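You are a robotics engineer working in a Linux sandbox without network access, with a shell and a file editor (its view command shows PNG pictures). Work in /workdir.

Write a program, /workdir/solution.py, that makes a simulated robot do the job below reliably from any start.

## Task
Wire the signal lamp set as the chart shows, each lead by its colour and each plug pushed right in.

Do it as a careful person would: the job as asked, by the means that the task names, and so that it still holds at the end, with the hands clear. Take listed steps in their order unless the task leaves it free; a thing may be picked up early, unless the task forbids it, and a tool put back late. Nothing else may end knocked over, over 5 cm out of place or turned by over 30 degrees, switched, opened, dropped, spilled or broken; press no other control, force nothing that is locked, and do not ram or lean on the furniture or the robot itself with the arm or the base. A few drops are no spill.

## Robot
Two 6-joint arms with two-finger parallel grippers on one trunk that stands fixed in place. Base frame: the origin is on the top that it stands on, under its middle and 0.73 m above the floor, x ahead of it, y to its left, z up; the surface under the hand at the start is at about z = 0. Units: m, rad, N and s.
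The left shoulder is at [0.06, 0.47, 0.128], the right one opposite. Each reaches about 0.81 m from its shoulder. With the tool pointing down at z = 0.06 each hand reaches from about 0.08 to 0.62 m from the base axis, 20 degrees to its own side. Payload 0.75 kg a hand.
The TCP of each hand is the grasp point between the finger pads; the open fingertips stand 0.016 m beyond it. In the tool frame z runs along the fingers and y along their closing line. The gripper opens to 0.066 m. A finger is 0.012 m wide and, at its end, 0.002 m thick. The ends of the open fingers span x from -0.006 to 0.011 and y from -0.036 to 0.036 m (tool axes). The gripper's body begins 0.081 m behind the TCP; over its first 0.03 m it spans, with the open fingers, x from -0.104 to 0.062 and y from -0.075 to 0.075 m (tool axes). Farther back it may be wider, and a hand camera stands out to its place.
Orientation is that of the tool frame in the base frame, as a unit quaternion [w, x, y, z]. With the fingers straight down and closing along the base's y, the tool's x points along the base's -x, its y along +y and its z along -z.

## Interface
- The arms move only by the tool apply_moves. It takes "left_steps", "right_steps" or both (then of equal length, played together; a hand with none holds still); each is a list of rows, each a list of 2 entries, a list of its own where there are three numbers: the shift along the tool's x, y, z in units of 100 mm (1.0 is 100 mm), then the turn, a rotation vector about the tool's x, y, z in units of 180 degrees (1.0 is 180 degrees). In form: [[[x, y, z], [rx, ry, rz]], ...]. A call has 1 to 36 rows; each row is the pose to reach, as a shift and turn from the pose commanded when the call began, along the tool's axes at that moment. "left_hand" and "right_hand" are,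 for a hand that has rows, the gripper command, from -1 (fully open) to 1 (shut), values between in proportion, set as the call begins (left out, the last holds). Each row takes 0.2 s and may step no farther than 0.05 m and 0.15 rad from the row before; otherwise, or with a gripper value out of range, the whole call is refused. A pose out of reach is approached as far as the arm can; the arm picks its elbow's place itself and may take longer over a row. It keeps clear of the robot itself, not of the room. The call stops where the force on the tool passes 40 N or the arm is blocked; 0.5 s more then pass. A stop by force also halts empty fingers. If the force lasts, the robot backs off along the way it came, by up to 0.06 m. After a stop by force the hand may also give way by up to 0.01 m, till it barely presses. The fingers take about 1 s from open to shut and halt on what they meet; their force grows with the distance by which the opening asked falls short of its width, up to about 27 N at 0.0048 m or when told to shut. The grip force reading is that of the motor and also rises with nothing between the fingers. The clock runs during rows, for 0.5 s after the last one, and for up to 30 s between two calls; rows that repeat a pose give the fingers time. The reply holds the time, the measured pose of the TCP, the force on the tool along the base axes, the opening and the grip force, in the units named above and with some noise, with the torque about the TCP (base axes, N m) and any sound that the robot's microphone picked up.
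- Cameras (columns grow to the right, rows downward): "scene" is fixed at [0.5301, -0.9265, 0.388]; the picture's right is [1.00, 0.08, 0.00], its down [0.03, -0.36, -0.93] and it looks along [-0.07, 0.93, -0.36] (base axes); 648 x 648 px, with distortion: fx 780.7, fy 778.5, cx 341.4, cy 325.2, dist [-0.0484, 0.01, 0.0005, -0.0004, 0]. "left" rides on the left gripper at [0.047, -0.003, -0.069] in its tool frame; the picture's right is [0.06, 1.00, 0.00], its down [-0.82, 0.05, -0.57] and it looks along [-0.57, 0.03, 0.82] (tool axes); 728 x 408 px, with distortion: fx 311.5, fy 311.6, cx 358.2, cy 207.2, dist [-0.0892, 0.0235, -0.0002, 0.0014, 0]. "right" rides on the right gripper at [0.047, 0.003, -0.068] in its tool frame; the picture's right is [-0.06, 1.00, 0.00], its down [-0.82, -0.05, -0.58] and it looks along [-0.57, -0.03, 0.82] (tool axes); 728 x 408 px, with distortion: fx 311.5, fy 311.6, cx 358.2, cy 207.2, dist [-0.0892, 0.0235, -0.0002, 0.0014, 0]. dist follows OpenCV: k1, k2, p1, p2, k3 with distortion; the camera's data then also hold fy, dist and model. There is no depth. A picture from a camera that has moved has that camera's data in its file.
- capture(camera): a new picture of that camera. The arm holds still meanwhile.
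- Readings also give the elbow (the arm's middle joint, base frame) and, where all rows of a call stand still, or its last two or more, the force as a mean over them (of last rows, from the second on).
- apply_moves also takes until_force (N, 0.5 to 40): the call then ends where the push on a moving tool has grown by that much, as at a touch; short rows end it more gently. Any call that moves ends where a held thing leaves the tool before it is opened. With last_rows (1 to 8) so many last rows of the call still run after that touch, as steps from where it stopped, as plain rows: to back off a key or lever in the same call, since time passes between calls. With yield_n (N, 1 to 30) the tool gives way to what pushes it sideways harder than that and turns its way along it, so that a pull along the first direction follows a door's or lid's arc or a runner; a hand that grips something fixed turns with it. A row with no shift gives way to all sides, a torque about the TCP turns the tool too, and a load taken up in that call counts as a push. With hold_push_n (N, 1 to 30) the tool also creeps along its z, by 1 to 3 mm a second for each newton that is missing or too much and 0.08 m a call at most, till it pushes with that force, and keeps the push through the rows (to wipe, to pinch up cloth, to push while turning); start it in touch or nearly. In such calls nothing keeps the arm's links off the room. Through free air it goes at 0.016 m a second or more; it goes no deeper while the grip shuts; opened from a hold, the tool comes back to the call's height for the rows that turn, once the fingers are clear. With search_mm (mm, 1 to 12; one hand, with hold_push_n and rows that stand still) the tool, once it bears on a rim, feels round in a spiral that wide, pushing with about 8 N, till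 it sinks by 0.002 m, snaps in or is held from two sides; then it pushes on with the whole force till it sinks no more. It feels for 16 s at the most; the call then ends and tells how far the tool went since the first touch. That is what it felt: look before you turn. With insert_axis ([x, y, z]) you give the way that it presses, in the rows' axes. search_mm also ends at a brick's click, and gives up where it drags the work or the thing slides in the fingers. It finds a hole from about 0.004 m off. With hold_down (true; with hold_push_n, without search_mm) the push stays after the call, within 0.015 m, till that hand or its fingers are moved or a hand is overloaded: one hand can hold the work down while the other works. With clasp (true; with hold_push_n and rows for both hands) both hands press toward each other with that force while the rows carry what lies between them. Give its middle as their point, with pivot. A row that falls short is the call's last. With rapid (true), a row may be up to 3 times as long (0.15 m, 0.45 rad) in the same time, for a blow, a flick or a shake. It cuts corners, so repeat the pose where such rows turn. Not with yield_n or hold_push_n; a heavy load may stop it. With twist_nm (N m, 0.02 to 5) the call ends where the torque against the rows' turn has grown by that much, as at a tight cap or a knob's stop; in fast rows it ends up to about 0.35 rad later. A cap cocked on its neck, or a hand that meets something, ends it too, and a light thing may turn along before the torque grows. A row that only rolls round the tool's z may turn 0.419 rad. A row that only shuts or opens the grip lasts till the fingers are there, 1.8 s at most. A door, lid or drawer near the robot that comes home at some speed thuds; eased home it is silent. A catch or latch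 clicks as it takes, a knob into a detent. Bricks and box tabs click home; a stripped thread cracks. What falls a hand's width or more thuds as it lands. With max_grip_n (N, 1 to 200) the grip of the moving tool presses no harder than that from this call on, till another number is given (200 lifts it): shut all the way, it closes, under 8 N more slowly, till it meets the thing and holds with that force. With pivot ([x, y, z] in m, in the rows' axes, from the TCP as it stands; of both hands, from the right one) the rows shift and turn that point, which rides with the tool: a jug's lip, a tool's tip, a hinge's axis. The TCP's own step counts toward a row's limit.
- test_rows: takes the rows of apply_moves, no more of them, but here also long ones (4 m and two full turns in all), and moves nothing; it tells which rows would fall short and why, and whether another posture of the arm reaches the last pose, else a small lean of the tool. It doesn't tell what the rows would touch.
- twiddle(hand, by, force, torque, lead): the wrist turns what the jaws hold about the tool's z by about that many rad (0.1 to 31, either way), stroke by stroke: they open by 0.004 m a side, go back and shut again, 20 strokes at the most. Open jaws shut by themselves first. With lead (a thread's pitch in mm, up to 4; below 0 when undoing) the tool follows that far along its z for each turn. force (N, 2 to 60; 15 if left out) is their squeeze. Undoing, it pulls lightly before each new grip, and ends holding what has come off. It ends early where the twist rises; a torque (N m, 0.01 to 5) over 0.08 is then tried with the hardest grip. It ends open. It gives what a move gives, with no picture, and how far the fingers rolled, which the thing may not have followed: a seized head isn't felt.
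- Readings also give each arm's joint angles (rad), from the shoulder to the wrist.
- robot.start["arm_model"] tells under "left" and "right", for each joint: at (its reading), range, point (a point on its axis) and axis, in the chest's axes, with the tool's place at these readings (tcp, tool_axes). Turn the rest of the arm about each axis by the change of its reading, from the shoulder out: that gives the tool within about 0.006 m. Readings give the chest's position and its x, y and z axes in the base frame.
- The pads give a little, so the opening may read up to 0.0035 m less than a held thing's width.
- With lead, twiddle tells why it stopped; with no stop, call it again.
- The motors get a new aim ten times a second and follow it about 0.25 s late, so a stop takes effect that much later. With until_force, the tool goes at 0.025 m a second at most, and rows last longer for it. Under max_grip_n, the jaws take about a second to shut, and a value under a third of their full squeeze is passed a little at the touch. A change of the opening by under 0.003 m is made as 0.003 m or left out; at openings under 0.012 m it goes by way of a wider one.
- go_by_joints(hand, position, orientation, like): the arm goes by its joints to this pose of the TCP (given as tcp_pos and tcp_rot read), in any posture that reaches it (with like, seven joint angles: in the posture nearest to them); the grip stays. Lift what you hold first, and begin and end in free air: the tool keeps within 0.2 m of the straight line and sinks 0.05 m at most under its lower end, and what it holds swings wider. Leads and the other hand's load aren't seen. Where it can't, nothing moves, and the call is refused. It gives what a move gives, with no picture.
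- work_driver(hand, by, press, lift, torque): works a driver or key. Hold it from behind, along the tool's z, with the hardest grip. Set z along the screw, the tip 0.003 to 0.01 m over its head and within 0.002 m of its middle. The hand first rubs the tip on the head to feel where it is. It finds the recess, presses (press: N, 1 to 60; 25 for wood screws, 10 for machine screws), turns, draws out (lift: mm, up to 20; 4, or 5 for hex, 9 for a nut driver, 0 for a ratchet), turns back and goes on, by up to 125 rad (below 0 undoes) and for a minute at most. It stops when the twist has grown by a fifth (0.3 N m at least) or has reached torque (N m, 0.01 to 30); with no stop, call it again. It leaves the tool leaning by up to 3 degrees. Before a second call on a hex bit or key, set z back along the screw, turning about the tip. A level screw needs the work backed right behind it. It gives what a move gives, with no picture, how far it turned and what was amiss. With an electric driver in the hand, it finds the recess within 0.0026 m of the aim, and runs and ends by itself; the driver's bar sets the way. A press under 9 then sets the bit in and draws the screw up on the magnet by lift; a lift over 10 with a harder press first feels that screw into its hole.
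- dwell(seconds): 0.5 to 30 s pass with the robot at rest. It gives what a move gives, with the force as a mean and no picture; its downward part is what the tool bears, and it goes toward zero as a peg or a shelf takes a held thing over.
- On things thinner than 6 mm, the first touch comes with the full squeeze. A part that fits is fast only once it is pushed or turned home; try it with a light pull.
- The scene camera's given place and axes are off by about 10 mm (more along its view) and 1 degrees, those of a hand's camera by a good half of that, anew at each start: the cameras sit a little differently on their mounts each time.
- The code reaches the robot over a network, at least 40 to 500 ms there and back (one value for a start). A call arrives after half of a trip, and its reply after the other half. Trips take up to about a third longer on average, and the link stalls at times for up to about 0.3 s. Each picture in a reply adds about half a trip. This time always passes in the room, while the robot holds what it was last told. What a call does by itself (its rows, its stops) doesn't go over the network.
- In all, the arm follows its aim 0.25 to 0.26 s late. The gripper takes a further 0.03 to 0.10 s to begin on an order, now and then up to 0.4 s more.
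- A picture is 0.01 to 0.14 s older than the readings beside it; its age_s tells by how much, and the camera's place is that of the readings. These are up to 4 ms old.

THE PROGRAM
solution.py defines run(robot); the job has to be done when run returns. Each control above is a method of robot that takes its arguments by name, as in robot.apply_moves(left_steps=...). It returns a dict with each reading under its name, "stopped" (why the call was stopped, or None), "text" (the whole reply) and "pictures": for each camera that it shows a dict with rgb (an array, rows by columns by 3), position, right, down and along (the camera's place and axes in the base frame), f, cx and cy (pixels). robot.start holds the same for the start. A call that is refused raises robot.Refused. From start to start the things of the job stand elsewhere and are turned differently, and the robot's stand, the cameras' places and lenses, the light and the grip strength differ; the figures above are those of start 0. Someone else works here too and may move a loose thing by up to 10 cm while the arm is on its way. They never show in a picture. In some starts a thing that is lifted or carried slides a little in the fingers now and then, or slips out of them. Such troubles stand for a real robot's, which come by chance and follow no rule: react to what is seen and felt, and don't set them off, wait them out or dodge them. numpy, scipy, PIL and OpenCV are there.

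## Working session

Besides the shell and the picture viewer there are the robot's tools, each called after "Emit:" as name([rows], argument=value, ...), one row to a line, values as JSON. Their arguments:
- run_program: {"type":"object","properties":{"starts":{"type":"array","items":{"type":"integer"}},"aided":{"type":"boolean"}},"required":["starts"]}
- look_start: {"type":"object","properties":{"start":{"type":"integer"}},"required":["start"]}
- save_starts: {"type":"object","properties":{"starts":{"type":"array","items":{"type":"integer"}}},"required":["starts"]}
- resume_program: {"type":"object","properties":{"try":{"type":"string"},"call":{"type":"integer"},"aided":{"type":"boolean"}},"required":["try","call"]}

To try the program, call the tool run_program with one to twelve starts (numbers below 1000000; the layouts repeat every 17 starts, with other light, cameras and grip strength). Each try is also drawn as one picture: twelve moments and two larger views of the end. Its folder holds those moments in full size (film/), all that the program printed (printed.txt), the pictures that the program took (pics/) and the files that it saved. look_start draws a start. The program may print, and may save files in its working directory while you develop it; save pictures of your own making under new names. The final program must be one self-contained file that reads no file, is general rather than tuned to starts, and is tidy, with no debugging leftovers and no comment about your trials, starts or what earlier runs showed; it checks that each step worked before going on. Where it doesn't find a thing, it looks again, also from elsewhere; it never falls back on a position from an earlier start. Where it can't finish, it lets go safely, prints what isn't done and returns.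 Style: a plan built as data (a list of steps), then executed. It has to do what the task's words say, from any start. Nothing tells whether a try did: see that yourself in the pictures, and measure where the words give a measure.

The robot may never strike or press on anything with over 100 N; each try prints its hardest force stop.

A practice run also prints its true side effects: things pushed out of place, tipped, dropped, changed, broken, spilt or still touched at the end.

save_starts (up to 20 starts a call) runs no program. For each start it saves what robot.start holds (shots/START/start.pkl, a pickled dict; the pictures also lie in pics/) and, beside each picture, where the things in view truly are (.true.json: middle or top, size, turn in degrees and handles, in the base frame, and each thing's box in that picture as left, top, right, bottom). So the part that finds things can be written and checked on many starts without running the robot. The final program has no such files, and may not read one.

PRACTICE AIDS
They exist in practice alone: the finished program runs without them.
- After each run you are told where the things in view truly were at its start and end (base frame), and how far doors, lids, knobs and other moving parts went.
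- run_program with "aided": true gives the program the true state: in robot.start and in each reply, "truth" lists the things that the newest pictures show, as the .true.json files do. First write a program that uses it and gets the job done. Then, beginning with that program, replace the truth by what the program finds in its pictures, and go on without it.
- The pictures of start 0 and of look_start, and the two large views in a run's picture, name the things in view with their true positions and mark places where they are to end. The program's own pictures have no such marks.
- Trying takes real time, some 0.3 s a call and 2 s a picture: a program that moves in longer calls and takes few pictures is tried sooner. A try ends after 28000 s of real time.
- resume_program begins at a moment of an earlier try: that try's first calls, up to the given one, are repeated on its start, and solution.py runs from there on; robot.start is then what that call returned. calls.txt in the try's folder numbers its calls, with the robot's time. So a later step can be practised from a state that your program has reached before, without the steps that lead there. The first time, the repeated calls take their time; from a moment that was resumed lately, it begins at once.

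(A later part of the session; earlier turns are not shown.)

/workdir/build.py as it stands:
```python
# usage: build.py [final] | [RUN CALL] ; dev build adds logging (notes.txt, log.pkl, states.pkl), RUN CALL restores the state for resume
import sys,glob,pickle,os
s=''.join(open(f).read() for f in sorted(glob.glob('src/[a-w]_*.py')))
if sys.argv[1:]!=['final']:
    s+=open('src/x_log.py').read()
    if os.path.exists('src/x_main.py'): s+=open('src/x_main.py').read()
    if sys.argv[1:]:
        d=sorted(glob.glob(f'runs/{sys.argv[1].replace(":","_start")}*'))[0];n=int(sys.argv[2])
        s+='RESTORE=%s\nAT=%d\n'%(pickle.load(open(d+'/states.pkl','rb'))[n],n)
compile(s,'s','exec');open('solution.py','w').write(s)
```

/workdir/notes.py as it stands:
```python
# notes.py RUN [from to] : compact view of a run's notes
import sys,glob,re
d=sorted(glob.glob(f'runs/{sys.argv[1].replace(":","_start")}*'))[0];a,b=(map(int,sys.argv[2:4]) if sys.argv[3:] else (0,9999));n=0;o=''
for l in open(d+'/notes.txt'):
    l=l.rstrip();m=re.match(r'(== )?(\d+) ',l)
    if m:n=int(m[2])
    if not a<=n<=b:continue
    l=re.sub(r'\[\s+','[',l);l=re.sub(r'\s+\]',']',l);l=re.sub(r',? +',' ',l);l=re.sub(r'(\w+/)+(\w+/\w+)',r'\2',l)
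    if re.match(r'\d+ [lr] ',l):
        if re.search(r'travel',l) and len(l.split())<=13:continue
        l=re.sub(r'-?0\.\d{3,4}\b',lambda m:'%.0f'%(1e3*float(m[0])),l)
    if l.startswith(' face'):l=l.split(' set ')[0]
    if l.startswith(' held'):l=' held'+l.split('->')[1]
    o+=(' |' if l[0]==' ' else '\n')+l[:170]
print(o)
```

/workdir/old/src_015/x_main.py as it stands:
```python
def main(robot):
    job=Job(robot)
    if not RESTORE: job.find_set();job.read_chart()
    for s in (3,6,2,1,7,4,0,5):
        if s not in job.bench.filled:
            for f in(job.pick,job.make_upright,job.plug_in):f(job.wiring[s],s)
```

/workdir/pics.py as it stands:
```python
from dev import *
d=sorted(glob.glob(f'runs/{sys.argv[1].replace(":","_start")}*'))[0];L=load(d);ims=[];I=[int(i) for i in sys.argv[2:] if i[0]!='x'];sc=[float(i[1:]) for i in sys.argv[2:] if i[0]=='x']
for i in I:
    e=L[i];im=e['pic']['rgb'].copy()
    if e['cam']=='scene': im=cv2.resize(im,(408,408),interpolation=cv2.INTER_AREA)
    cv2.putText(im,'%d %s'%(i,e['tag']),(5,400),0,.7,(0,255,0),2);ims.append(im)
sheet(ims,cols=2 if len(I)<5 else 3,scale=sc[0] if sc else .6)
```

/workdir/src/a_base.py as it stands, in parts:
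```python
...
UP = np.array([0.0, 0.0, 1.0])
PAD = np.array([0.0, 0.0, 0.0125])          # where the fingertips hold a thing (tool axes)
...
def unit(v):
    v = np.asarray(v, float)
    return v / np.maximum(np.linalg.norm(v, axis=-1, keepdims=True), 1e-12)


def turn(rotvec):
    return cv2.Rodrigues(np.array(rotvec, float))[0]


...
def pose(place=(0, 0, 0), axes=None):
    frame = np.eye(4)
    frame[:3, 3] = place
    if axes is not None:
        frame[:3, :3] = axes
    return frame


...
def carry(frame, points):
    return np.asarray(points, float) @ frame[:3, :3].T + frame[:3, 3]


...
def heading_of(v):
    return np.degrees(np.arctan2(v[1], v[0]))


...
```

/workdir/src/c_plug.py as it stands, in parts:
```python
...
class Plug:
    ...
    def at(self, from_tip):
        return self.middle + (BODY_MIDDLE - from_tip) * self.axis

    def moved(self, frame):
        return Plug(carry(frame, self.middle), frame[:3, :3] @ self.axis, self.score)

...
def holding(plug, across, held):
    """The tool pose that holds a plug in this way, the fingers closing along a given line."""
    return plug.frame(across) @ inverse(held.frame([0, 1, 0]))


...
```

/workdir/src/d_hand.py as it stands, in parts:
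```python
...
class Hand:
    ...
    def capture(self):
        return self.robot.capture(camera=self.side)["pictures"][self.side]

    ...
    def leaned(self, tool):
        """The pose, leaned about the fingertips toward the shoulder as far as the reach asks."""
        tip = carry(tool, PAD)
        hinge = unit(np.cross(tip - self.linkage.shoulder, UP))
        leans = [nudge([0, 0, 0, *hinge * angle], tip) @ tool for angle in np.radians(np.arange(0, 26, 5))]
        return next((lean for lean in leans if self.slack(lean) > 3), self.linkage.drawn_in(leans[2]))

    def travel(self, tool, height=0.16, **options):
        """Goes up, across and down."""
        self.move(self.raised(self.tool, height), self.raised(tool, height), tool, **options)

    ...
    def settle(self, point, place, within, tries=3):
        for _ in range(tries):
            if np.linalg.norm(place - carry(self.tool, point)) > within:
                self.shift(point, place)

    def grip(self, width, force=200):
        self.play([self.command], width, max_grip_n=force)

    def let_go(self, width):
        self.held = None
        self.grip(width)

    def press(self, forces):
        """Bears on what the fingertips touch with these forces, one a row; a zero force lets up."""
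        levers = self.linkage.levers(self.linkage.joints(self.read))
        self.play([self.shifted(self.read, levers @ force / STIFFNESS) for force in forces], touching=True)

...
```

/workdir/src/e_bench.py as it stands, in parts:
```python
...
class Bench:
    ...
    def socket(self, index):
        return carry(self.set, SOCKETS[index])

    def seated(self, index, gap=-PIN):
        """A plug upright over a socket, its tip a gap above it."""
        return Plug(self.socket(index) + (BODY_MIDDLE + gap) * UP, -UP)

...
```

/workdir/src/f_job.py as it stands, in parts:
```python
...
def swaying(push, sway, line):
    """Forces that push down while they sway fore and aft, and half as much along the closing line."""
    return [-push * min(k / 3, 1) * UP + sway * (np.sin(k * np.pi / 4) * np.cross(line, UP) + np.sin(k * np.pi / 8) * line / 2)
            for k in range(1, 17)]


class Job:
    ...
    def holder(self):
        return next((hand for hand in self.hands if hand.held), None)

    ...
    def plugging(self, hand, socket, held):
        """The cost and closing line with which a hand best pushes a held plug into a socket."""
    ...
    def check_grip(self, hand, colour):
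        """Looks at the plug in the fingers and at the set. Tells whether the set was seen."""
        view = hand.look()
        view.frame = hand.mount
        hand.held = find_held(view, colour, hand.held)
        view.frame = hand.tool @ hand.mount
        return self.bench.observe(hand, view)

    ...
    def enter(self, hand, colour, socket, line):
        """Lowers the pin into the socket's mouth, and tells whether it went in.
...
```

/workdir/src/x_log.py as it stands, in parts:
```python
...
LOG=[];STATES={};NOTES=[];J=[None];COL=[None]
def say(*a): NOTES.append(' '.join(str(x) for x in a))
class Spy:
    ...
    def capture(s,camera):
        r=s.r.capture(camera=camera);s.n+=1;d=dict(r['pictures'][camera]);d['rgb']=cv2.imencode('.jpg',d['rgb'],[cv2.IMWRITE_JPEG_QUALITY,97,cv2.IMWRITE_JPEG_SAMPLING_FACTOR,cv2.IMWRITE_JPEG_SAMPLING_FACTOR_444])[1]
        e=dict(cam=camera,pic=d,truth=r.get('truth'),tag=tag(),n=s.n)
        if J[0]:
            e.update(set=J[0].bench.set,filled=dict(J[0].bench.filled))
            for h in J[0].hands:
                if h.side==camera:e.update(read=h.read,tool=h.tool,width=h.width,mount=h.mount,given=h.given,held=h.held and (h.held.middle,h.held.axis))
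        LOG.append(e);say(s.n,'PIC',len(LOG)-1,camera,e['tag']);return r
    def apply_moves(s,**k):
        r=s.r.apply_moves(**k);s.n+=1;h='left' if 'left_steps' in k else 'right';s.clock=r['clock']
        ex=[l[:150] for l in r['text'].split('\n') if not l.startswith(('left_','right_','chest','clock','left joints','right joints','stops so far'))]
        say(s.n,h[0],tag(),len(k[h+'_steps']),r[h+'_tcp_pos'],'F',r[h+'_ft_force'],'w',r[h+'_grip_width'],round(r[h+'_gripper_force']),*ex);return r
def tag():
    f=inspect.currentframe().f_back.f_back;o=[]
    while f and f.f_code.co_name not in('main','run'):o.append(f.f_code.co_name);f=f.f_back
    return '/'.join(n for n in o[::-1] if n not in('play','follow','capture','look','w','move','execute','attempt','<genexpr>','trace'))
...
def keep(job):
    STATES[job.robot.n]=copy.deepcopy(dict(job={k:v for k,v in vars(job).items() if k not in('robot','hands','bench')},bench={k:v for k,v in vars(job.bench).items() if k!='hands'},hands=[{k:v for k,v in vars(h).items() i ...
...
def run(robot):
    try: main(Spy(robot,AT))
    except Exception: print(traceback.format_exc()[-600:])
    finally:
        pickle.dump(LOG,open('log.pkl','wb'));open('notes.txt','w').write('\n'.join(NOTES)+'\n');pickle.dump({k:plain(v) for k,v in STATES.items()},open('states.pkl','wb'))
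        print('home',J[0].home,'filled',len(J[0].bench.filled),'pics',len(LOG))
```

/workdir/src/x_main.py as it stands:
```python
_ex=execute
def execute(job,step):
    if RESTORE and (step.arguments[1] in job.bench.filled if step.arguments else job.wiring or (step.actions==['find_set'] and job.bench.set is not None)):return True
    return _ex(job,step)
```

```bash
cd /workdir && cat src/c_plug.py
```

```text
# --------------------------------------------------------- seeing the plugs

PIN, BODY_END, PLUG_END = 0.017, 0.045, 0.057       # along the plug, from the pin's tip
BODY_MIDDLE = (PIN + BODY_END) / 2
BODY_RADIUS = 0.006
# The eight-sided body, the sleeve, the pin and the cord's start, as rings: place and radius.
PLUG_PARTS = ([(PIN, 0.0054), (0.018, 0.0065), (BODY_END, 0.0065), (0.048, 0.0043)],
              [(0.048, 0.0035), (PLUG_END, 0.0027)],
              [(0.0, 0.0005), (0.0018, 0.002), (PIN, 0.002)],
              [(PLUG_END, 0.0024), (0.065, 0.003)])


class Plug:
    """A plug's pose: the middle of its body and the way its pin points."""

    def __init__(self, middle, axis, score=0.0):
        self.middle, self.axis, self.score = np.asarray(middle, float), unit(axis), score

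    def at(self, from_tip):
        return self.middle + (BODY_MIDDLE - from_tip) * self.axis

    def moved(self, frame):
        return Plug(carry(frame, self.middle), frame[:3, :3] @ self.axis, self.score)

    def from_tip(self, point):
        return BODY_MIDDLE - (point - self.middle) @ self.axis

    def frame(self, across):
        x = unit(np.cross(across, self.axis))
        return pose(self.middle, np.column_stack([x, np.cross(self.axis, x), self.axis]))

    @property
    def angle(self):
        """Of a plug in tool axes: the degrees from the fingers' line to the pin, toward the camera."""
        return np.degrees(np.arctan2(self.axis[0], self.axis[2]))

    @property
    def depth(self):
        """Of a plug in tool axes: how far its axis lies from the pads' middle, toward the camera."""
        return (self.middle - PAD) @ np.cross([0, 1, 0], self.axis)


def gripped(from_tip, angle, deeper=0.0):
    """A plug in tool axes, held so far from its tip and at that angle to the fingers."""
    axis = turn([0, np.radians(angle), 0]) @ UP
    return Plug(PAD + (from_tip - BODY_MIDDLE) * axis + deeper * np.cross([0, 1, 0], axis), axis)


def holding(plug, across, held):
    """The tool pose that holds a plug in this way, the fingers closing along a given line."""
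    return plug.frame(across) @ inverse(held.frame([0, 1, 0]))


def likeness(rgb, colour):
    """How much each pixel looks like a lead of this colour, from 0 to 1."""
    r, g, b = np.moveaxis(rgb, -1, 0)
    if colour == "red":
        return ramp((r - g - np.abs(g - b)) / (r + g + 20), 0.08, 0.25)
    if colour == "blue":
        return ramp((b - r) / (b + r + 20), 0.18, 0.34)
    if colour == "yellow":
        return ramp((g - b - 0.9 * np.abs(r - g)) / (g + b + 20), 0.2, 0.36)
    return ramp(-np.maximum(np.maximum(r, g), b), -105, -75)


TINTS = {"red": (0.8, -1.2, 0), "blue": (-1, 0, 1), "yellow": (0, 0.6, -1.2), "black": (-0.4, -0.4, -0.2)}


def plug_probes():
    """Places in and round a plug's picture: from the tip, sideways, and the part each belongs to."""
    parts = [grid(np.linspace(PIN + 0.002, BODY_END - 0.001, 8), [-0.0046, -0.002, 0.002, 0.0046]),
             grid(np.linspace(0.049, 0.061, 4), [0.0]),
             grid(np.linspace(PIN + 0.002, BODY_END, 6), [-0.0082, 0.0082]),
             grid([0.006, 0.011], [-0.004, 0.0, 0.004]),
             grid([0.051, 0.055], [-0.0058, 0.0058])]
    return np.vstack(parts), np.repeat(np.arange(len(parts)), [len(part) for part in parts])


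PLUG_PROBES = plug_probes()


def match_plugs(view, like, middles, axes):
    """For each candidate pose of a plug, how well a likeness picture bears it out (1 at best)."""
    places, part = PLUG_PROBES
    members = np.eye(5)[part]
    image = np.dstack([like * view.clear, view.clear])
    scores = []
    for i in range(0, len(middles), 4000):
        middle, axis = middles[i:i + 4000, None], axes[i:i + 4000, None]
        side = unit(np.cross(middle - view.frame[:3, 3], axis))
        points = middle + (BODY_MIDDLE - places[:, :1]) * axis + places[:, 1:] * side
        value, weight = np.moveaxis(sample(image, view.project(points)), -1, 0)
        means = (value + (1 - weight) * np.where(part < 2, 0.4, 0.15)) @ members / members.sum(axis=0)
        scores.append(means @ [0.75, 0.25, -0.6, -0.4, -0.3])
    return np.concatenate(scores)


def silhouette(view, frame):
    """Points on a plug's outline in its own frame, points a little farther round, and which are the pin's."""
    angles = np.radians(np.arange(22.5, 360, 45))
    hulls = []
    for rings in PLUG_PARTS:
        corners = np.array([[r * np.cos(a), r * np.sin(a), BODY_MIDDLE - at] for at, r in rings for a in angles])
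        pixels = view.project(carry(frame, corners)).astype(np.float32)
        order = cv2.convexHull(pixels, returnPoints=False).ravel()
        hulls.append((corners[order], pixels[order]))
    rows = []
    for part, (corners, pixels) in enumerate(hulls[:3]):
        others = [hull[1] for hull in hulls if hull[1] is not pixels]
        for i in range(len(corners)):
            step, seen_step = corners[i] - corners[i - 1], pixels[i] - pixels[i - 1]
            count = int(np.sqrt(np.linalg.norm(seen_step)) + 0.3) * (np.linalg.norm(seen_step) > 2)
            for share in (np.arange(count) + 0.5) / max(count, 1):
                pixel = (pixels[i - 1] + share * seen_step).tolist()
                if all(cv2.pointPolygonTest(other, pixel, True) < -1 for other in others):
                    rows.append((corners[i - 1] + share * step, corners[i], part == 2))
    return map(np.array, zip(*rows))


def fit_plug(view, colour, frame, spread, reaches=(5, 3, 2, 2)):
    """Fits a plug to the picture's edges, from a guess of its frame that is good to the spread."""
    soft = blur(view.rgb, 0.7)
    change = np.zeros(6)
    for some in (reaches[:2], reaches[2:]):
        points, onward, on_pin = silhouette(view, frame @ nudge(change))

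        def outline(change):
            placed = frame @ nudge(change)
            pixels = view.project(carry(placed, points))
            return pixels, sideways(pixels, view.project(carry(placed, onward)))

        def field(probes):
            rgb = sample(soft, probes)
            mirrored = np.linalg.norm(rgb - rgb[:, -1:], axis=2)
            return np.where(on_pin[:, None], 0.6 * mirrored, rgb @ TINTS[colour])

        change, seen, fits = fit_outline(field, view.clear, outline, np.zeros(6), spread, some, 12, change)
    plug = Plug([0, 0, 0], UP, np.sum(seen & fits) / max(np.sum(seen), 12)).moved(frame @ nudge(change))
    plug.dbg = (outline(change), seen, fits, change)
    return plug


def find_plugs(view, colour, height, least=0.55):
    """The plugs of a colour that lie about level at a height."""
    like = likeness(blur(view.rgb, 0.8), colour)
    thickness = cv2.distanceTransform((like * view.clear > 0.5).astype(np.uint8), cv2.DIST_L2, 5)
    pixels = np.argwhere((thickness > 1.3) & (thickness > 0.85 * ndimage.maximum_filter(thickness, 7)))[:, ::-1]
    if not len(pixels):
        return []
    places = view.at_height(pixels, height)
    depth = carry(inverse(view.frame), places)[:, 2]
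    radius = thickness[pixels[:, 1], pixels[:, 0]] * depth / view.focal[0]
    places = places[(radius > 0.0038) & (radius < 0.011)]
    places = np.unique(np.round(places / 0.002), axis=0) * 0.002
    if not len(places):
        return []
    ways = np.array([turn(angle * UP)[0] for angle in np.radians(np.arange(0, 360, 10))])
    middles, axes = np.repeat(places, len(ways), axis=0), np.tile(ways, (len(places), 1))
    scores = match_plugs(view, like, middles, axes)
    found = []
    while len(found) < 4 and scores.max() > least:
        middle, axis, score = middles[scores.argmax()], axes[scores.argmax()], scores.max()
        scores[np.linalg.norm(middles - middle, axis=1) < 0.011] = -1
        scores[(np.linalg.norm(np.cross(middles - middle, axis), axis=1) < 0.008)
               & (np.abs((middles - middle) @ axis) < 0.025)] = -1
        plug = fit_plug(view, colour, Plug(middle, axis).frame(UP), [0.004, 0.002, 0.004, 0.05, 0.15, 0.1])
        plug.score = min(score, plug.score + 0.2)
        if plug.score > least:
            found.append(plug)
    return found


def find_held(view, colour, expected):
    """The plug between the fingers, seen in tool axes; it may have slid or turned since it was."""
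    def surprise(plug):
        return (4 * abs(plug.from_tip(PAD) - expected.from_tip(PAD)) + 0.003 * abs(plug.angle - expected.angle)
                + 10 * abs(plug.depth - expected.depth))

    first = expected.frame([0, 1, 0])
    slips = grid(span(0.0045, 0.0015), span(0.016, 0.001), span(0.72, 0.06))
    frames = np.array([nudge([*(first[:3, :3] @ [x, 0, z]), 0, angle, 0], PAD) @ first for x, z, angle in slips])
    points, onward, on_pin = silhouette(view, first)
    pixels, farther = (view.project(each @ frames[:, :3, :3].transpose(0, 2, 1) + frames[:, None, :3, 3])
                       for each in (points, onward))
    image = np.dstack([blur(view.rgb, 1.0), view.clear])
    inner, outer = (sample(image, pixels + away * sideways(pixels, farther)) for away in (-2.5, 2.5))
    steps, shown = (inner - outer)[..., :3], inner[..., 3] * outer[..., 3]
    contrast = np.where(on_pin, 0.6 * np.linalg.norm(steps, axis=2), steps @ TINTS[colour])
    scores = np.mean(shown * ramp(contrast, 5, 40) + 0.5 * (1 - shown), axis=1) - np.abs(slips) @ [5, 2, 0.1]
    guesses = [first]
    for _ in range(6):
        guesses.append(frames[scores.argmax()])
        scores[np.abs(pixels - pixels[scores.argmax()]).max(axis=(1, 2)) < 5] = -9
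    fits = [fit_plug(view, colour, guess, [0.003, 0.001, 0.003, 0.02, 0.07, 0.1], (4, 3, 2, 2)) for guess in guesses]
    best = max(fits, key=lambda plug: plug.score - surprise(plug))
    unmoved = fit_plug(view, colour, first, [1e-4, 2e-4, 1e-4, 0.005, 0.002, 0.1], (3, 2, 2))
    return best if best.score > max(0.5, min(expected.score - 0.05, unmoved.score + 0.12)) else expected


def hide_plug(view, plug):
    """Marks the pixels that a plug's body covers."""
    points = carry(plug.frame([0.6, 0.64, 0.48]), grid([-0.007, 0.007], [-0.007, 0.007], [-0.026, 0.015]))
    if carry(inverse(view.frame), points)[:, 2].min() > 0.02:
        cv2.fillConvexPoly(view.clear, cv2.convexHull(np.round(view.project(points)).astype(np.int32)), 0)
```

```bash
cd /workdir && python notes.py 018:1 41 66; echo; python notes.py 017 0 999 | grep -n -E "press|==" | cut -c1-220
```

```text
41 PIC 13 right swing/check_grip | held 36.6@32 d-0.2 s0.98 | face 47/2 [-1.1 -0.3 -1.6] | grip True err [-0.7 -2.9 2.4] tilt 2/2 z0.076 tip [109.8 -238.9 49.9]
== 41 plug_in red 3
42 r plug_in/travel 15 [526 -58 107] F [1.5 1.0 2.0] w 11 31
43 r plug_in/enter 10 [448 -65 103] F [4.9 4.8 -1.7] w 11 31
44 PIC 14 right enter/check_grip | held 36.6@32 d-0.3 s0.98 | face 61/10 [-0.2 0.2 2.] | grip True err [-0.3 -0. 1.5] tilt 1/1 z0.08 tip [54.8 -36.9 53.]
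45 r plug_in/enter 3 [443 -57 99] F [-0.7 0.5 1.0] w 11 31
46 PIC 15 right enter/check_grip | held 36.5@31 d-0.0 s0.96 | face 55/9 [-0.1 -0. 0.3] | grip True err [-0.8 -0.3 0.6] tilt 1/1 z0.077 tip [48.7 -29. 49.1]
47 r enter/shift 7 [445 -55 94] F [-4.7 -4.0 0.4] w 11 31 | off [-0.1 0.4 0.5] lead [1. -1. 1.] want [-0. -1.11 -0.72] got [0. -0.95 -0.44 0.21 -0.46 -0.49]
48 r enter/shift 7 [446 -53 89] F [-4.7 -4.4 0.3] w 11 31 | off [1.1 -0.2 -0.1] lead [1. -1. -1.] want [0.11 -0.71 -0.37] got [0. -0.84 -0.57 0.08 0.07 -0.14]
49 r plug_in/enter 8 [447 -52 87] F [-5.4 -4.7 5.1] w 11 31 | off [1. 1. 5.6] lead [1. -1. -1.] want [0.09 -0.87 -0.12] got [0.03 -0.51 -0.5 0.19 0.35 -0.25]
50 r enter/press 16 [445 -53 84] F [-0.1 0.2 0.9] w 11 31
51 PIC 16 right enter/check_grip | held 36.2@30 d0.5 s0.93 | face 35/6 [-0.4 -0.1 -0.1] | grip True err [-0.3 -0.8 0.6] tilt 1/2 z0.062 tip [49.8 -25.3 34.2]
52 r plug_in/press 16 [444 -55 80] F [0.4 -0.9 5.1] w 11 31
53 r plug_in/press 16 [443 -55 77] F [1.6 1.1 11.2] w 11 32
54 r plug_in/press 16 [443 -54 77] F [2.5 2.9 16.3] w 11 32
55 r plug_in/press 16 [443 -54 76] F [0.9 0.9 19.8] w 11 31
56 r plug_in/press 16 [442 -56 70] F [1.5 1.2 20.4] w 11 31
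57 r plug_in/press 16 [436 -59 58] F [-1.3 -2.3 0.8] w 0.0 16 stopped in row 6 (right hand): the held thing left the tool; the commanded pose is now the measured one
!! the plug slipped from the fingers
58 l recover 3 [418 426 219] F [-1.6 -0.5 -0.3] w 66 0
59 l recover/grip 1 [418 426 219] F [-0.4 -0.5 -0.4] w 66 0
60 r recover 6 [433 -59 128] F [-0.3 0.2 -3.7] w 0.0 17
61 r recover/grip 1 [433 -60 128] F [0.2 -1.3 -2.6] w 66 0
62 r park/travel 20 [423 -413 221] F [4.4 0.4 1.9] w 66 0
63 l overlook/travel 15 [388 159 228] F [-4.7 5.7 -2.8] w 66 0
64 PIC 17 left recover/overlook | face 232/10 [-0. -0.1 0.4]
== 64 pick red 3
65 PIC 18 scene seek/scene | red [136 -272 16] h-81 s0.63 | red [51 -23 44] h41 s0.58
66 l park/travel 15 [421 419 217] F [4.8 -1.2 2.0] w 66 0

4:== 47 pick red 3
5:== 47 make_upright red 3
6:== 47 plug_in red 3
24:65 r plug_in/press 20 [444 -50 83] F [-1.4 -2.5 6.2] w 11 31
25:66 r plug_in/press 20 [443 -52 77] F [-1.5 -0.8 9.9] w 11 31
26:67 r plug_in/press 20 [442 -53 75] F [0.3 -1.0 17.3] w 11 31
27:68 r plug_in/press 20 [442 -52 70] F [1.8 0.8 15.6] w 11 32 heard: snap
28:69 r plug_in/press 2 [442 -52 71] F [-1.4 -1.1 -4.2] w 11 31
32:== 72 pick red 6
42:82 r pick/press 2 [482 -276 19] F [2.4 1.6 3.9] w 32 1
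46:== 85 make_upright red 6
56:== 94 plug_in red 6
74:112 r plug_in/press 20 [464 95 79] F [3.6 3.7 6.2] w 11 31
75:113 r plug_in/press 20 [464 96 77] F [1.3 0.1 13.4] w 11 31
76:114 r plug_in/press 20 [464 96 74] F [1.6 1.4 19.2] w 11 31 heard: snap
77:115 r plug_in/press 3 [463 96 74] F [-6.0 -6.9 -2.2] w 11 31
81:== 118 pick black 2
93:130 l pick/press 2 [527 204 28] F [-1.5 -0.4 2.7] w 32 0
97:== 133 make_upright black 2
108:== 143 plug_in black 2
118:153 l plug_in/press 20 [443 -92 75] F [-1.3 3.5 10.4] w 11 31
119:154 l plug_in/press 20 [444 -93 75] F [-2.5 3.9 15.1] w 11 31
120:155 l plug_in/press 20 [444 -93 75] F [-2.8 5.1 19.6] w 11 31
121:156 l plug_in/press 20 [443 -93 74] F [-7.3 8.8 21.0] w 11 31
122:157 l plug_in/press 20 [443 -90 59] F [-7.7 7.5 20.4] w 11 31 heard: snap
123:158 l plug_in/press 3 [443 -90 59] F [-4.0 5.6 -0.6] w 11 31
127:== 161 pick black 1
```

View /workdir/runs/018_start1/film.png

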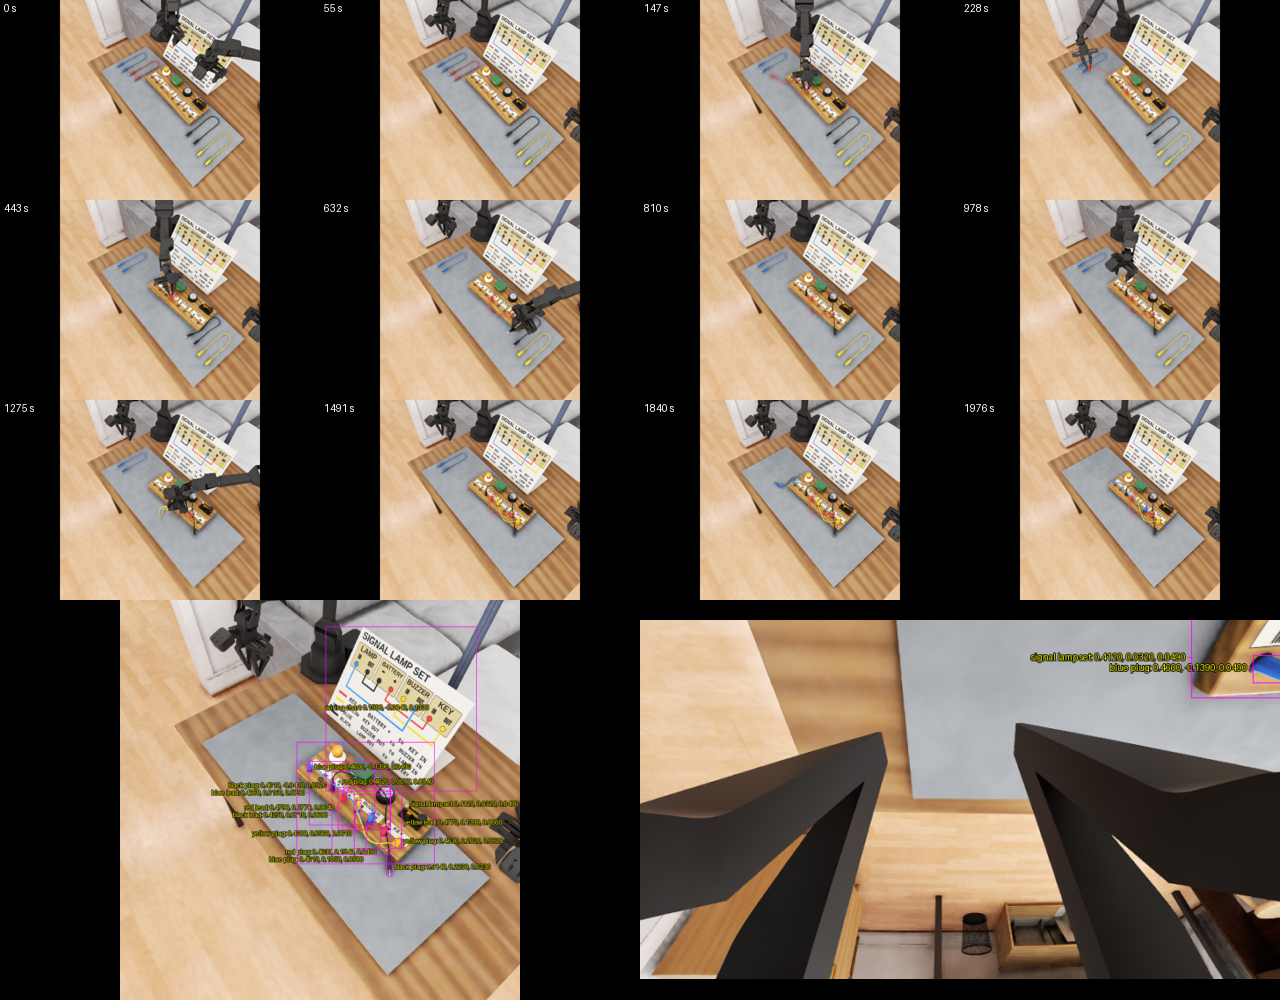

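```bash
cd /workdir && cp src/x_main.py old/x_main_plain.py
cat >> src/x_main.py <<'E'
EDGE=np.array([0.0034,0,0.016])
def peek(j,h,col,s):
    h.capture()
    T=[x for x in LOG[-1]['truth'] or [] if x['name']==col+' plug']
    S=[x for x in LOG[-1]['truth'] or [] if x['name']=='signal lamp set']
    x=min(T,key=lambda x:np.linalg.norm(x['centre']-j.bench.socket(s))) if T else None
    say('   true',x and (x['centre'],x['tilt']),S and S[0]['centre'][:2],'edge',((carry(h.tool,EDGE)-j.bench.socket(s))*1e3).round(1))
def main(robot):
    j=Job(robot);colour,socket='red',3
    hand,bench=j.holder(),j.bench
    line = j.plugging(hand, socket, hand.held)[1]
    hand.travel(hand.leaned(pose(0.08 * bench.set[:3, 0]) @ holding(bench.seated(socket, 0.02), line, hand.held)),height=0.13)
    assert any(j.enter(hand, colour, socket, line) for _ in range(3))
    for push in (10,14):
        hand.press(swaying(push,4,line));peek(j,hand,colour,socket)
    hand.press([0*UP]*2);j.check_grip(hand,colour)
    plug=hand.held.moved(hand.tool)
    hand.let_go(0.018);peek(j,hand,colour,socket)
    hand.settle(EDGE,plug.at(0.052),0.0015,tries=2)
    hand.grip(0.005);peek(j,hand,colour,socket)
    for push in (8,12,15,18,21,24,27,30,33):
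        hand.press(swaying(push,4,line));t=hand.text;peek(j,hand,colour,socket)
        if 'snap' in t:break
    hand.press([0*UP]*2)
    hand.let_go(0.024);peek(j,hand,colour,socket)
E
python build.py 018:1 41
```

```text
(no output)
```

Emit:
resume_program(try="018_start1", call=41, aided=true)

```text
start 1: the program ran to its end; ended at 208 s after 45 calls; force stops 0; side effects: sg set is still touched; sg red lead is still touched; picture: runs/019_start1/film.png
truly, at the start (base frame, m): red lead middle [0.382, -0.283, 0.012]; red plug middle [0.493, -0.322, 0.015], turned 84.0 degrees; red plug middle [0.499, -0.267, 0.015], turned 84.0 degrees; yellow lead middle [0.468, 0.352, 0.012]; yellow plug middle [0.579, 0.312, 0.015], turned 84.0 degrees; yellow plug middle [0.585, 0.368, 0.015], turned 84.0 degrees; blue lead middle [0.395, -0.395, 0.012]; blue plug middle [0.507, -0.434, 0.015], turned 84.0 degrees; blue plug middle [0.512, -0.379, 0.015], turned 84.0 degrees; black lead middle [0.432, 0.245, 0.012]; black plug middle [0.543, 0.205, 0.015], turned 84.0 degrees; black plug middle [0.549, 0.261, 0.015], turned 84.0 degrees; signal lamp set middle [0.401, -0.018, 0.049], turned 84.0 degrees; wiring chart middle [0.158, -0.084, 0.133], turned 86.0 degrees; signal project board middle [0.485, -0.027, 0.005], turned 84.0 degrees
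truly, at the end (base frame, m): red lead middle [0.437, -0.14, 0.05]; red plug middle [0.506, -0.309, 0.016], turned 10.0 degrees; red plug middle [0.447, -0.049, 0.054], turned -34.0 degrees; yellow lead middle [0.468, 0.352, 0.012]; yellow plug middle [0.579, 0.312, 0.015], turned 84.0 degrees; yellow plug middle [0.585, 0.368, 0.015], turned 84.0 degrees; blue lead middle [0.395, -0.395, 0.012]; blue plug middle [0.506, -0.435, 0.015], turned 84.0 degrees; blue plug middle [0.512, -0.379, 0.015], turned 84.0 degrees; black lead middle [0.431, 0.245, 0.012]; black plug middle [0.543, 0.205, 0.015], turned 84.0 degrees; black plug middle [0.549, 0.261, 0.015], turned 84.0 degrees; signal lamp set middle [0.4, -0.019, 0.049], turned 84.0 degrees; signal project board middle [0.485, -0.027, 0.005], turned 84.0 degrees; wiring chart middle [0.158, -0.084, 0.133], turned 86.0 degrees
home set() filled 0 pics 20
```

```bash
cd /workdir && python notes.py 019 50 999; python pics.py 019 6 7 10 15 x0.8
```

```text
50 r enter/shift 7 [446 -53 89] F [-4.2 -4.6 -0.7] w 11 31 | off [0.3 -0.1 -0.3] lead [1. -1. -1.] want [0.12 -0.82 -0.51] got [0.08 -0.9 -0.59 0.05 0.04 -0.13]
51 r enter 8 [447 -52 87] F [-5.9 -6.5 4.7] w 11 31 | off [1.1 1.6 5.7] lead [1. -1. -1.] want [0.03 -0.91 -0.21] got [0.02 -0.61 -0.73 0.17 0.42 -0.45]
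52 r enter/press 16 [445 -53 84] F [-0.3 0.6 2.5] w 11 31
53 PIC 4 right enter/check_grip | held 36.3@30 d0.5 s0.91 | face 35/6 [-0.4 -0.1 0.1] | grip True err [-0.3 -0.6 0.6] tilt 0/2 z0.062 tip [49.7 -25.4 34.1]
54 r press 16 [444 -55 80] F [-0.1 -0.6 6.8] w 11 31
55 PIC 5 right peek | true ([0.447 -0.05 0.057] 3) [0.401 -0.018] edge [-2.1 -3.5 24.1]
56 r press 16 [443 -55 78] F [1.8 2.3 11.6] w 11 31
57 PIC 6 right peek | true ([0.447 -0.05 0.055] 3) [0.401 -0.018] edge [-2.6 -3.5 22.1]
58 r press 2 [443 -55 78] F [-1.1 0.0 0.3] w 11 31
59 PIC 7 right check_grip | held 36.6@25 d-1.2 s0.79 | face 30/4 [0.1 0.3 0.1] | grip True err [-0.8 0.4 0.8] tilt 3/3 z0.055 tip [49.9 -25.3 27.4]
60 r let_go/grip 1 [442 -56 77] F [-2.2 -3.2 -0.6] w 18 0
61 PIC 8 right peek | true ([0.447 -0.049 0.056] 2) [0.4 -0.018] edge [-3.7 -4.8 21.5]
62 r settle/shift 7 [444 -54 95] F [0.9 0.5 -3.2] w 18 0 | off [0.4 0. -2.7] lead [-0.1 0.1 0.4] want [0.02 2. -0.14] got [0. 1.51 -0.58 -0.08 0.38 0.05]
63 r settle/shift 7 [445 -53 99] F [5.5 6.2 -2.1] w 18 0 | off [1.3 0.6 0.9] lead [0.4 1. -1.] want [0.03 0.35 0.11] got [-0.02 0.38 0.15 0.03 -0.45 -0.16]
64 r grip 1 [443 -53 99] F [4.7 3.8 -1.1] w 4 29
65 PIC 9 right peek | true ([0.447 -0.048 0.056] 1) [0.4 -0.018] edge [-2.3 -1.3 43.3]
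66 r press 16 [442 -55 98] F [2.9 3.2 7.2] w 4 28
67 PIC 10 right peek | true ([0.447 -0.049 0.055] 3) [0.4 -0.018] edge [-3.3 -3.7 42.1]
68 r press 16 [442 -55 97] F [3.0 4.2 9.7] w 4 28
69 PIC 11 right peek | true ([0.447 -0.049 0.055] 3) [0.4 -0.018] edge [-3.4 -3.8 42.]
70 r press 16 [442 -55 97] F [3.7 3.6 10.4] w 4 28
71 PIC 12 right peek | true ([0.447 -0.049 0.055] 3) [0.4 -0.018] edge [-3.3 -3.9 41.9]
72 r press 16 [442 -55 97] F [4.2 3.7 12.1] w 4 29
73 PIC 13 right peek | true ([0.447 -0.05 0.055] 3) [0.4 -0.019] edge [-3.4 -4.1 41.8]
74 r press 16 [441 -55 97] F [5.2 4.0 16.0] w 4 28
75 PIC 14 right peek | true ([0.447 -0.05 0.055] 3) [0.4 -0.019] edge [-3.6 -4.4 41.8]
76 r press 16 [441 -56 96] F [3.6 3.1 19.8] w 4 29
77 PIC 15 right peek | true ([0.447 -0.05 0.055] 3) [0.4 -0.019] edge [-3.9 -5.2 41.]
78 r press 16 [440 -57 95] F [7.5 7.8 23.1] w 4 30
79 PIC 16 right peek | true ([0.447 -0.05 0.055] 3) [0.4 -0.019] edge [-5. -6.3 39.7]
80 r press 16 [427 -71 57] F [-0.7 -1.5 12.4] w 6 0
81 PIC 17 right peek | true ([0.447 -0.049 0.054] 1) [0.4 -0.019] edge [-18.2 -22.8 2.3]
82 r press 16 [427 -71 57] F [5.2 6.0 30.6] w 6 0
83 PIC 18 right peek | true ([0.447 -0.049 0.054] 2) [0.4 -0.019] edge [-18.6 -22.5 1.7]
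84 r press 3 [427 -71 58] F [3.7 3.2 0.6] w 6 0
85 r let_go/grip 1 [430 -74 58] F [3.0 1.3 0.8] w 23 0
86 PIC 19 right peek | true ([0.447 -0.049 0.054] 2) [0.4 -0.019] edge [-15.8 -26.1 3.1]
```

View /workdir/v/a.png

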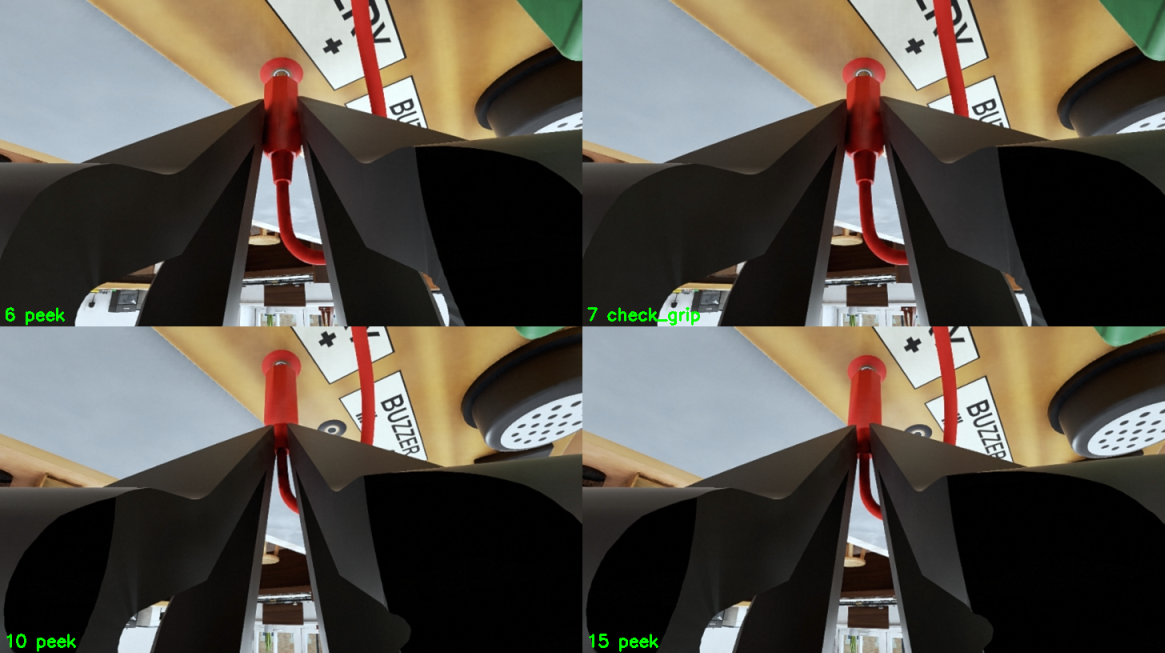

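```bash
cd /workdir && python - <<'E'
s=open('src/x_log.py').read()
s=s.replace("        r=s.r.capture(camera=camera);s.n+=1;","        J[0] and keep(J[0]);r=s.r.capture(camera=camera);s.n+=1;")
s=s.replace("        r=s.r.apply_moves(**k);s.n+=1;h='left' if 'left_steps' in k else 'right';s.clock=r['clock']\n","        J[0] and keep(J[0]);r=s.r.apply_moves(**k);s.n+=1;h='left' if 'left_steps' in k else 'right';s.clock=r['clock']\n        MOVES.append(dict(n=s.n,side=h,tag=tag(),args=k,reply={a:b for a,b in r.items() if a.startswith(h) or a=='clock'}))\n")
s=s.replace("LOG=[];","LOG=[];MOVES=[];")
s=s.replace("pickle.dump(LOG,open('log.pkl','wb'));","pickle.dump(LOG,open('log.pkl','wb'));pickle.dump(MOVES,open('moves.pkl','wb'));")
open('src/x_log.py','w').write(s)
s=open('src/x_main.py').read()
s=s[:s.index("    for push in (10,14):")]+'''    out=unit((bench.socket(socket)-hand.linkage.shoulder)*[1,1,0]);side=np.cross(UP,out)
    for push,b,c in [(10,0,0),(10,3,0),(10,6,0),(10,9,0),(10,6,0),(10,3,0),(10,0,0),(10,4,2),(10,4,-2),(14,4,0),(14,7,0),(14,10,0),(14,7,0),(14,4,0),(14,1,0),(18,4,0),(18,7,0),(18,10,0),(18,7,0),(18,4,0),(22,7,0),(22,10,0),(22,5,0)]:
        say('   ->',push,b,c);hand.press([-push*UP+b*out+c*side]*3);t=hand.text;peek(j,hand,colour,socket)
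        if 'snap' in t:break
    hand.press([0*UP]*2)
    hand.let_go(0.024);peek(j,hand,colour,socket)
'''
s=s.replace("'edge',((carry(h.tool,EDGE)-j.bench.socket(s))*1e3).round(1))","'pad',((carry(h.tool,PAD)-j.bench.socket(s))@turn(UP*np.radians(heading_of(j.bench.socket(s)-h.linkage.shoulder)))*1e3).round(1))")
open('src/x_main.py','w').write(s)
E
python build.py 018:1 41
```

```text
(no output)
```

Emit:
resume_program(try="018_start1", call=41, aided=true)

```text
start 1: the program ran to its end; ended at 233 s after 79 calls; force stops 0; side effects: sg red lead is still touched; picture: runs/020_start1/film.png
truly, at the start (base frame, m): red lead middle [0.382, -0.283, 0.012]; red plug middle [0.493, -0.322, 0.015], turned 84.0 degrees; red plug middle [0.499, -0.267, 0.015], turned 84.0 degrees; yellow lead middle [0.468, 0.352, 0.012]; yellow plug middle [0.579, 0.312, 0.015], turned 84.0 degrees; yellow plug middle [0.585, 0.368, 0.015], turned 84.0 degrees; blue lead middle [0.395, -0.395, 0.012]; blue plug middle [0.507, -0.434, 0.015], turned 84.0 degrees; blue plug middle [0.512, -0.379, 0.015], turned 84.0 degrees; black lead middle [0.432, 0.245, 0.012]; black plug middle [0.543, 0.205, 0.015], turned 84.0 degrees; black plug middle [0.549, 0.261, 0.015], turned 84.0 degrees; signal lamp set middle [0.401, -0.018, 0.049], turned 84.0 degrees; wiring chart middle [0.158, -0.084, 0.133], turned 86.0 degrees; signal project board middle [0.485, -0.027, 0.005], turned 84.0 degrees
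truly, at the end (base frame, m): red lead middle [0.436, -0.138, 0.05]; red plug middle [0.506, -0.308, 0.016], turned 13.0 degrees; red plug middle [0.448, -0.048, 0.053], turned -33.0 degrees; yellow lead middle [0.468, 0.352, 0.012]; yellow plug middle [0.579, 0.312, 0.015], turned 84.0 degrees; yellow plug middle [0.585, 0.368, 0.015], turned 84.0 degrees; blue lead middle [0.395, -0.395, 0.012]; blue plug middle [0.507, -0.434, 0.015], turned 84.0 degrees; blue plug middle [0.512, -0.379, 0.015], turned 84.0 degrees; black lead middle [0.432, 0.245, 0.012]; black plug middle [0.543, 0.205, 0.015], turned 84.0 degrees; black plug middle [0.549, 0.261, 0.015], turned 84.0 degrees; signal lamp set middle [0.4, -0.018, 0.049], turned 84.0 degrees; signal project board middle [0.485, -0.027, 0.005], turned 84.0 degrees; wiring chart middle [0.158, -0.084, 0.133], turned 86.0 degrees
home set() filled 0 pics 35
```

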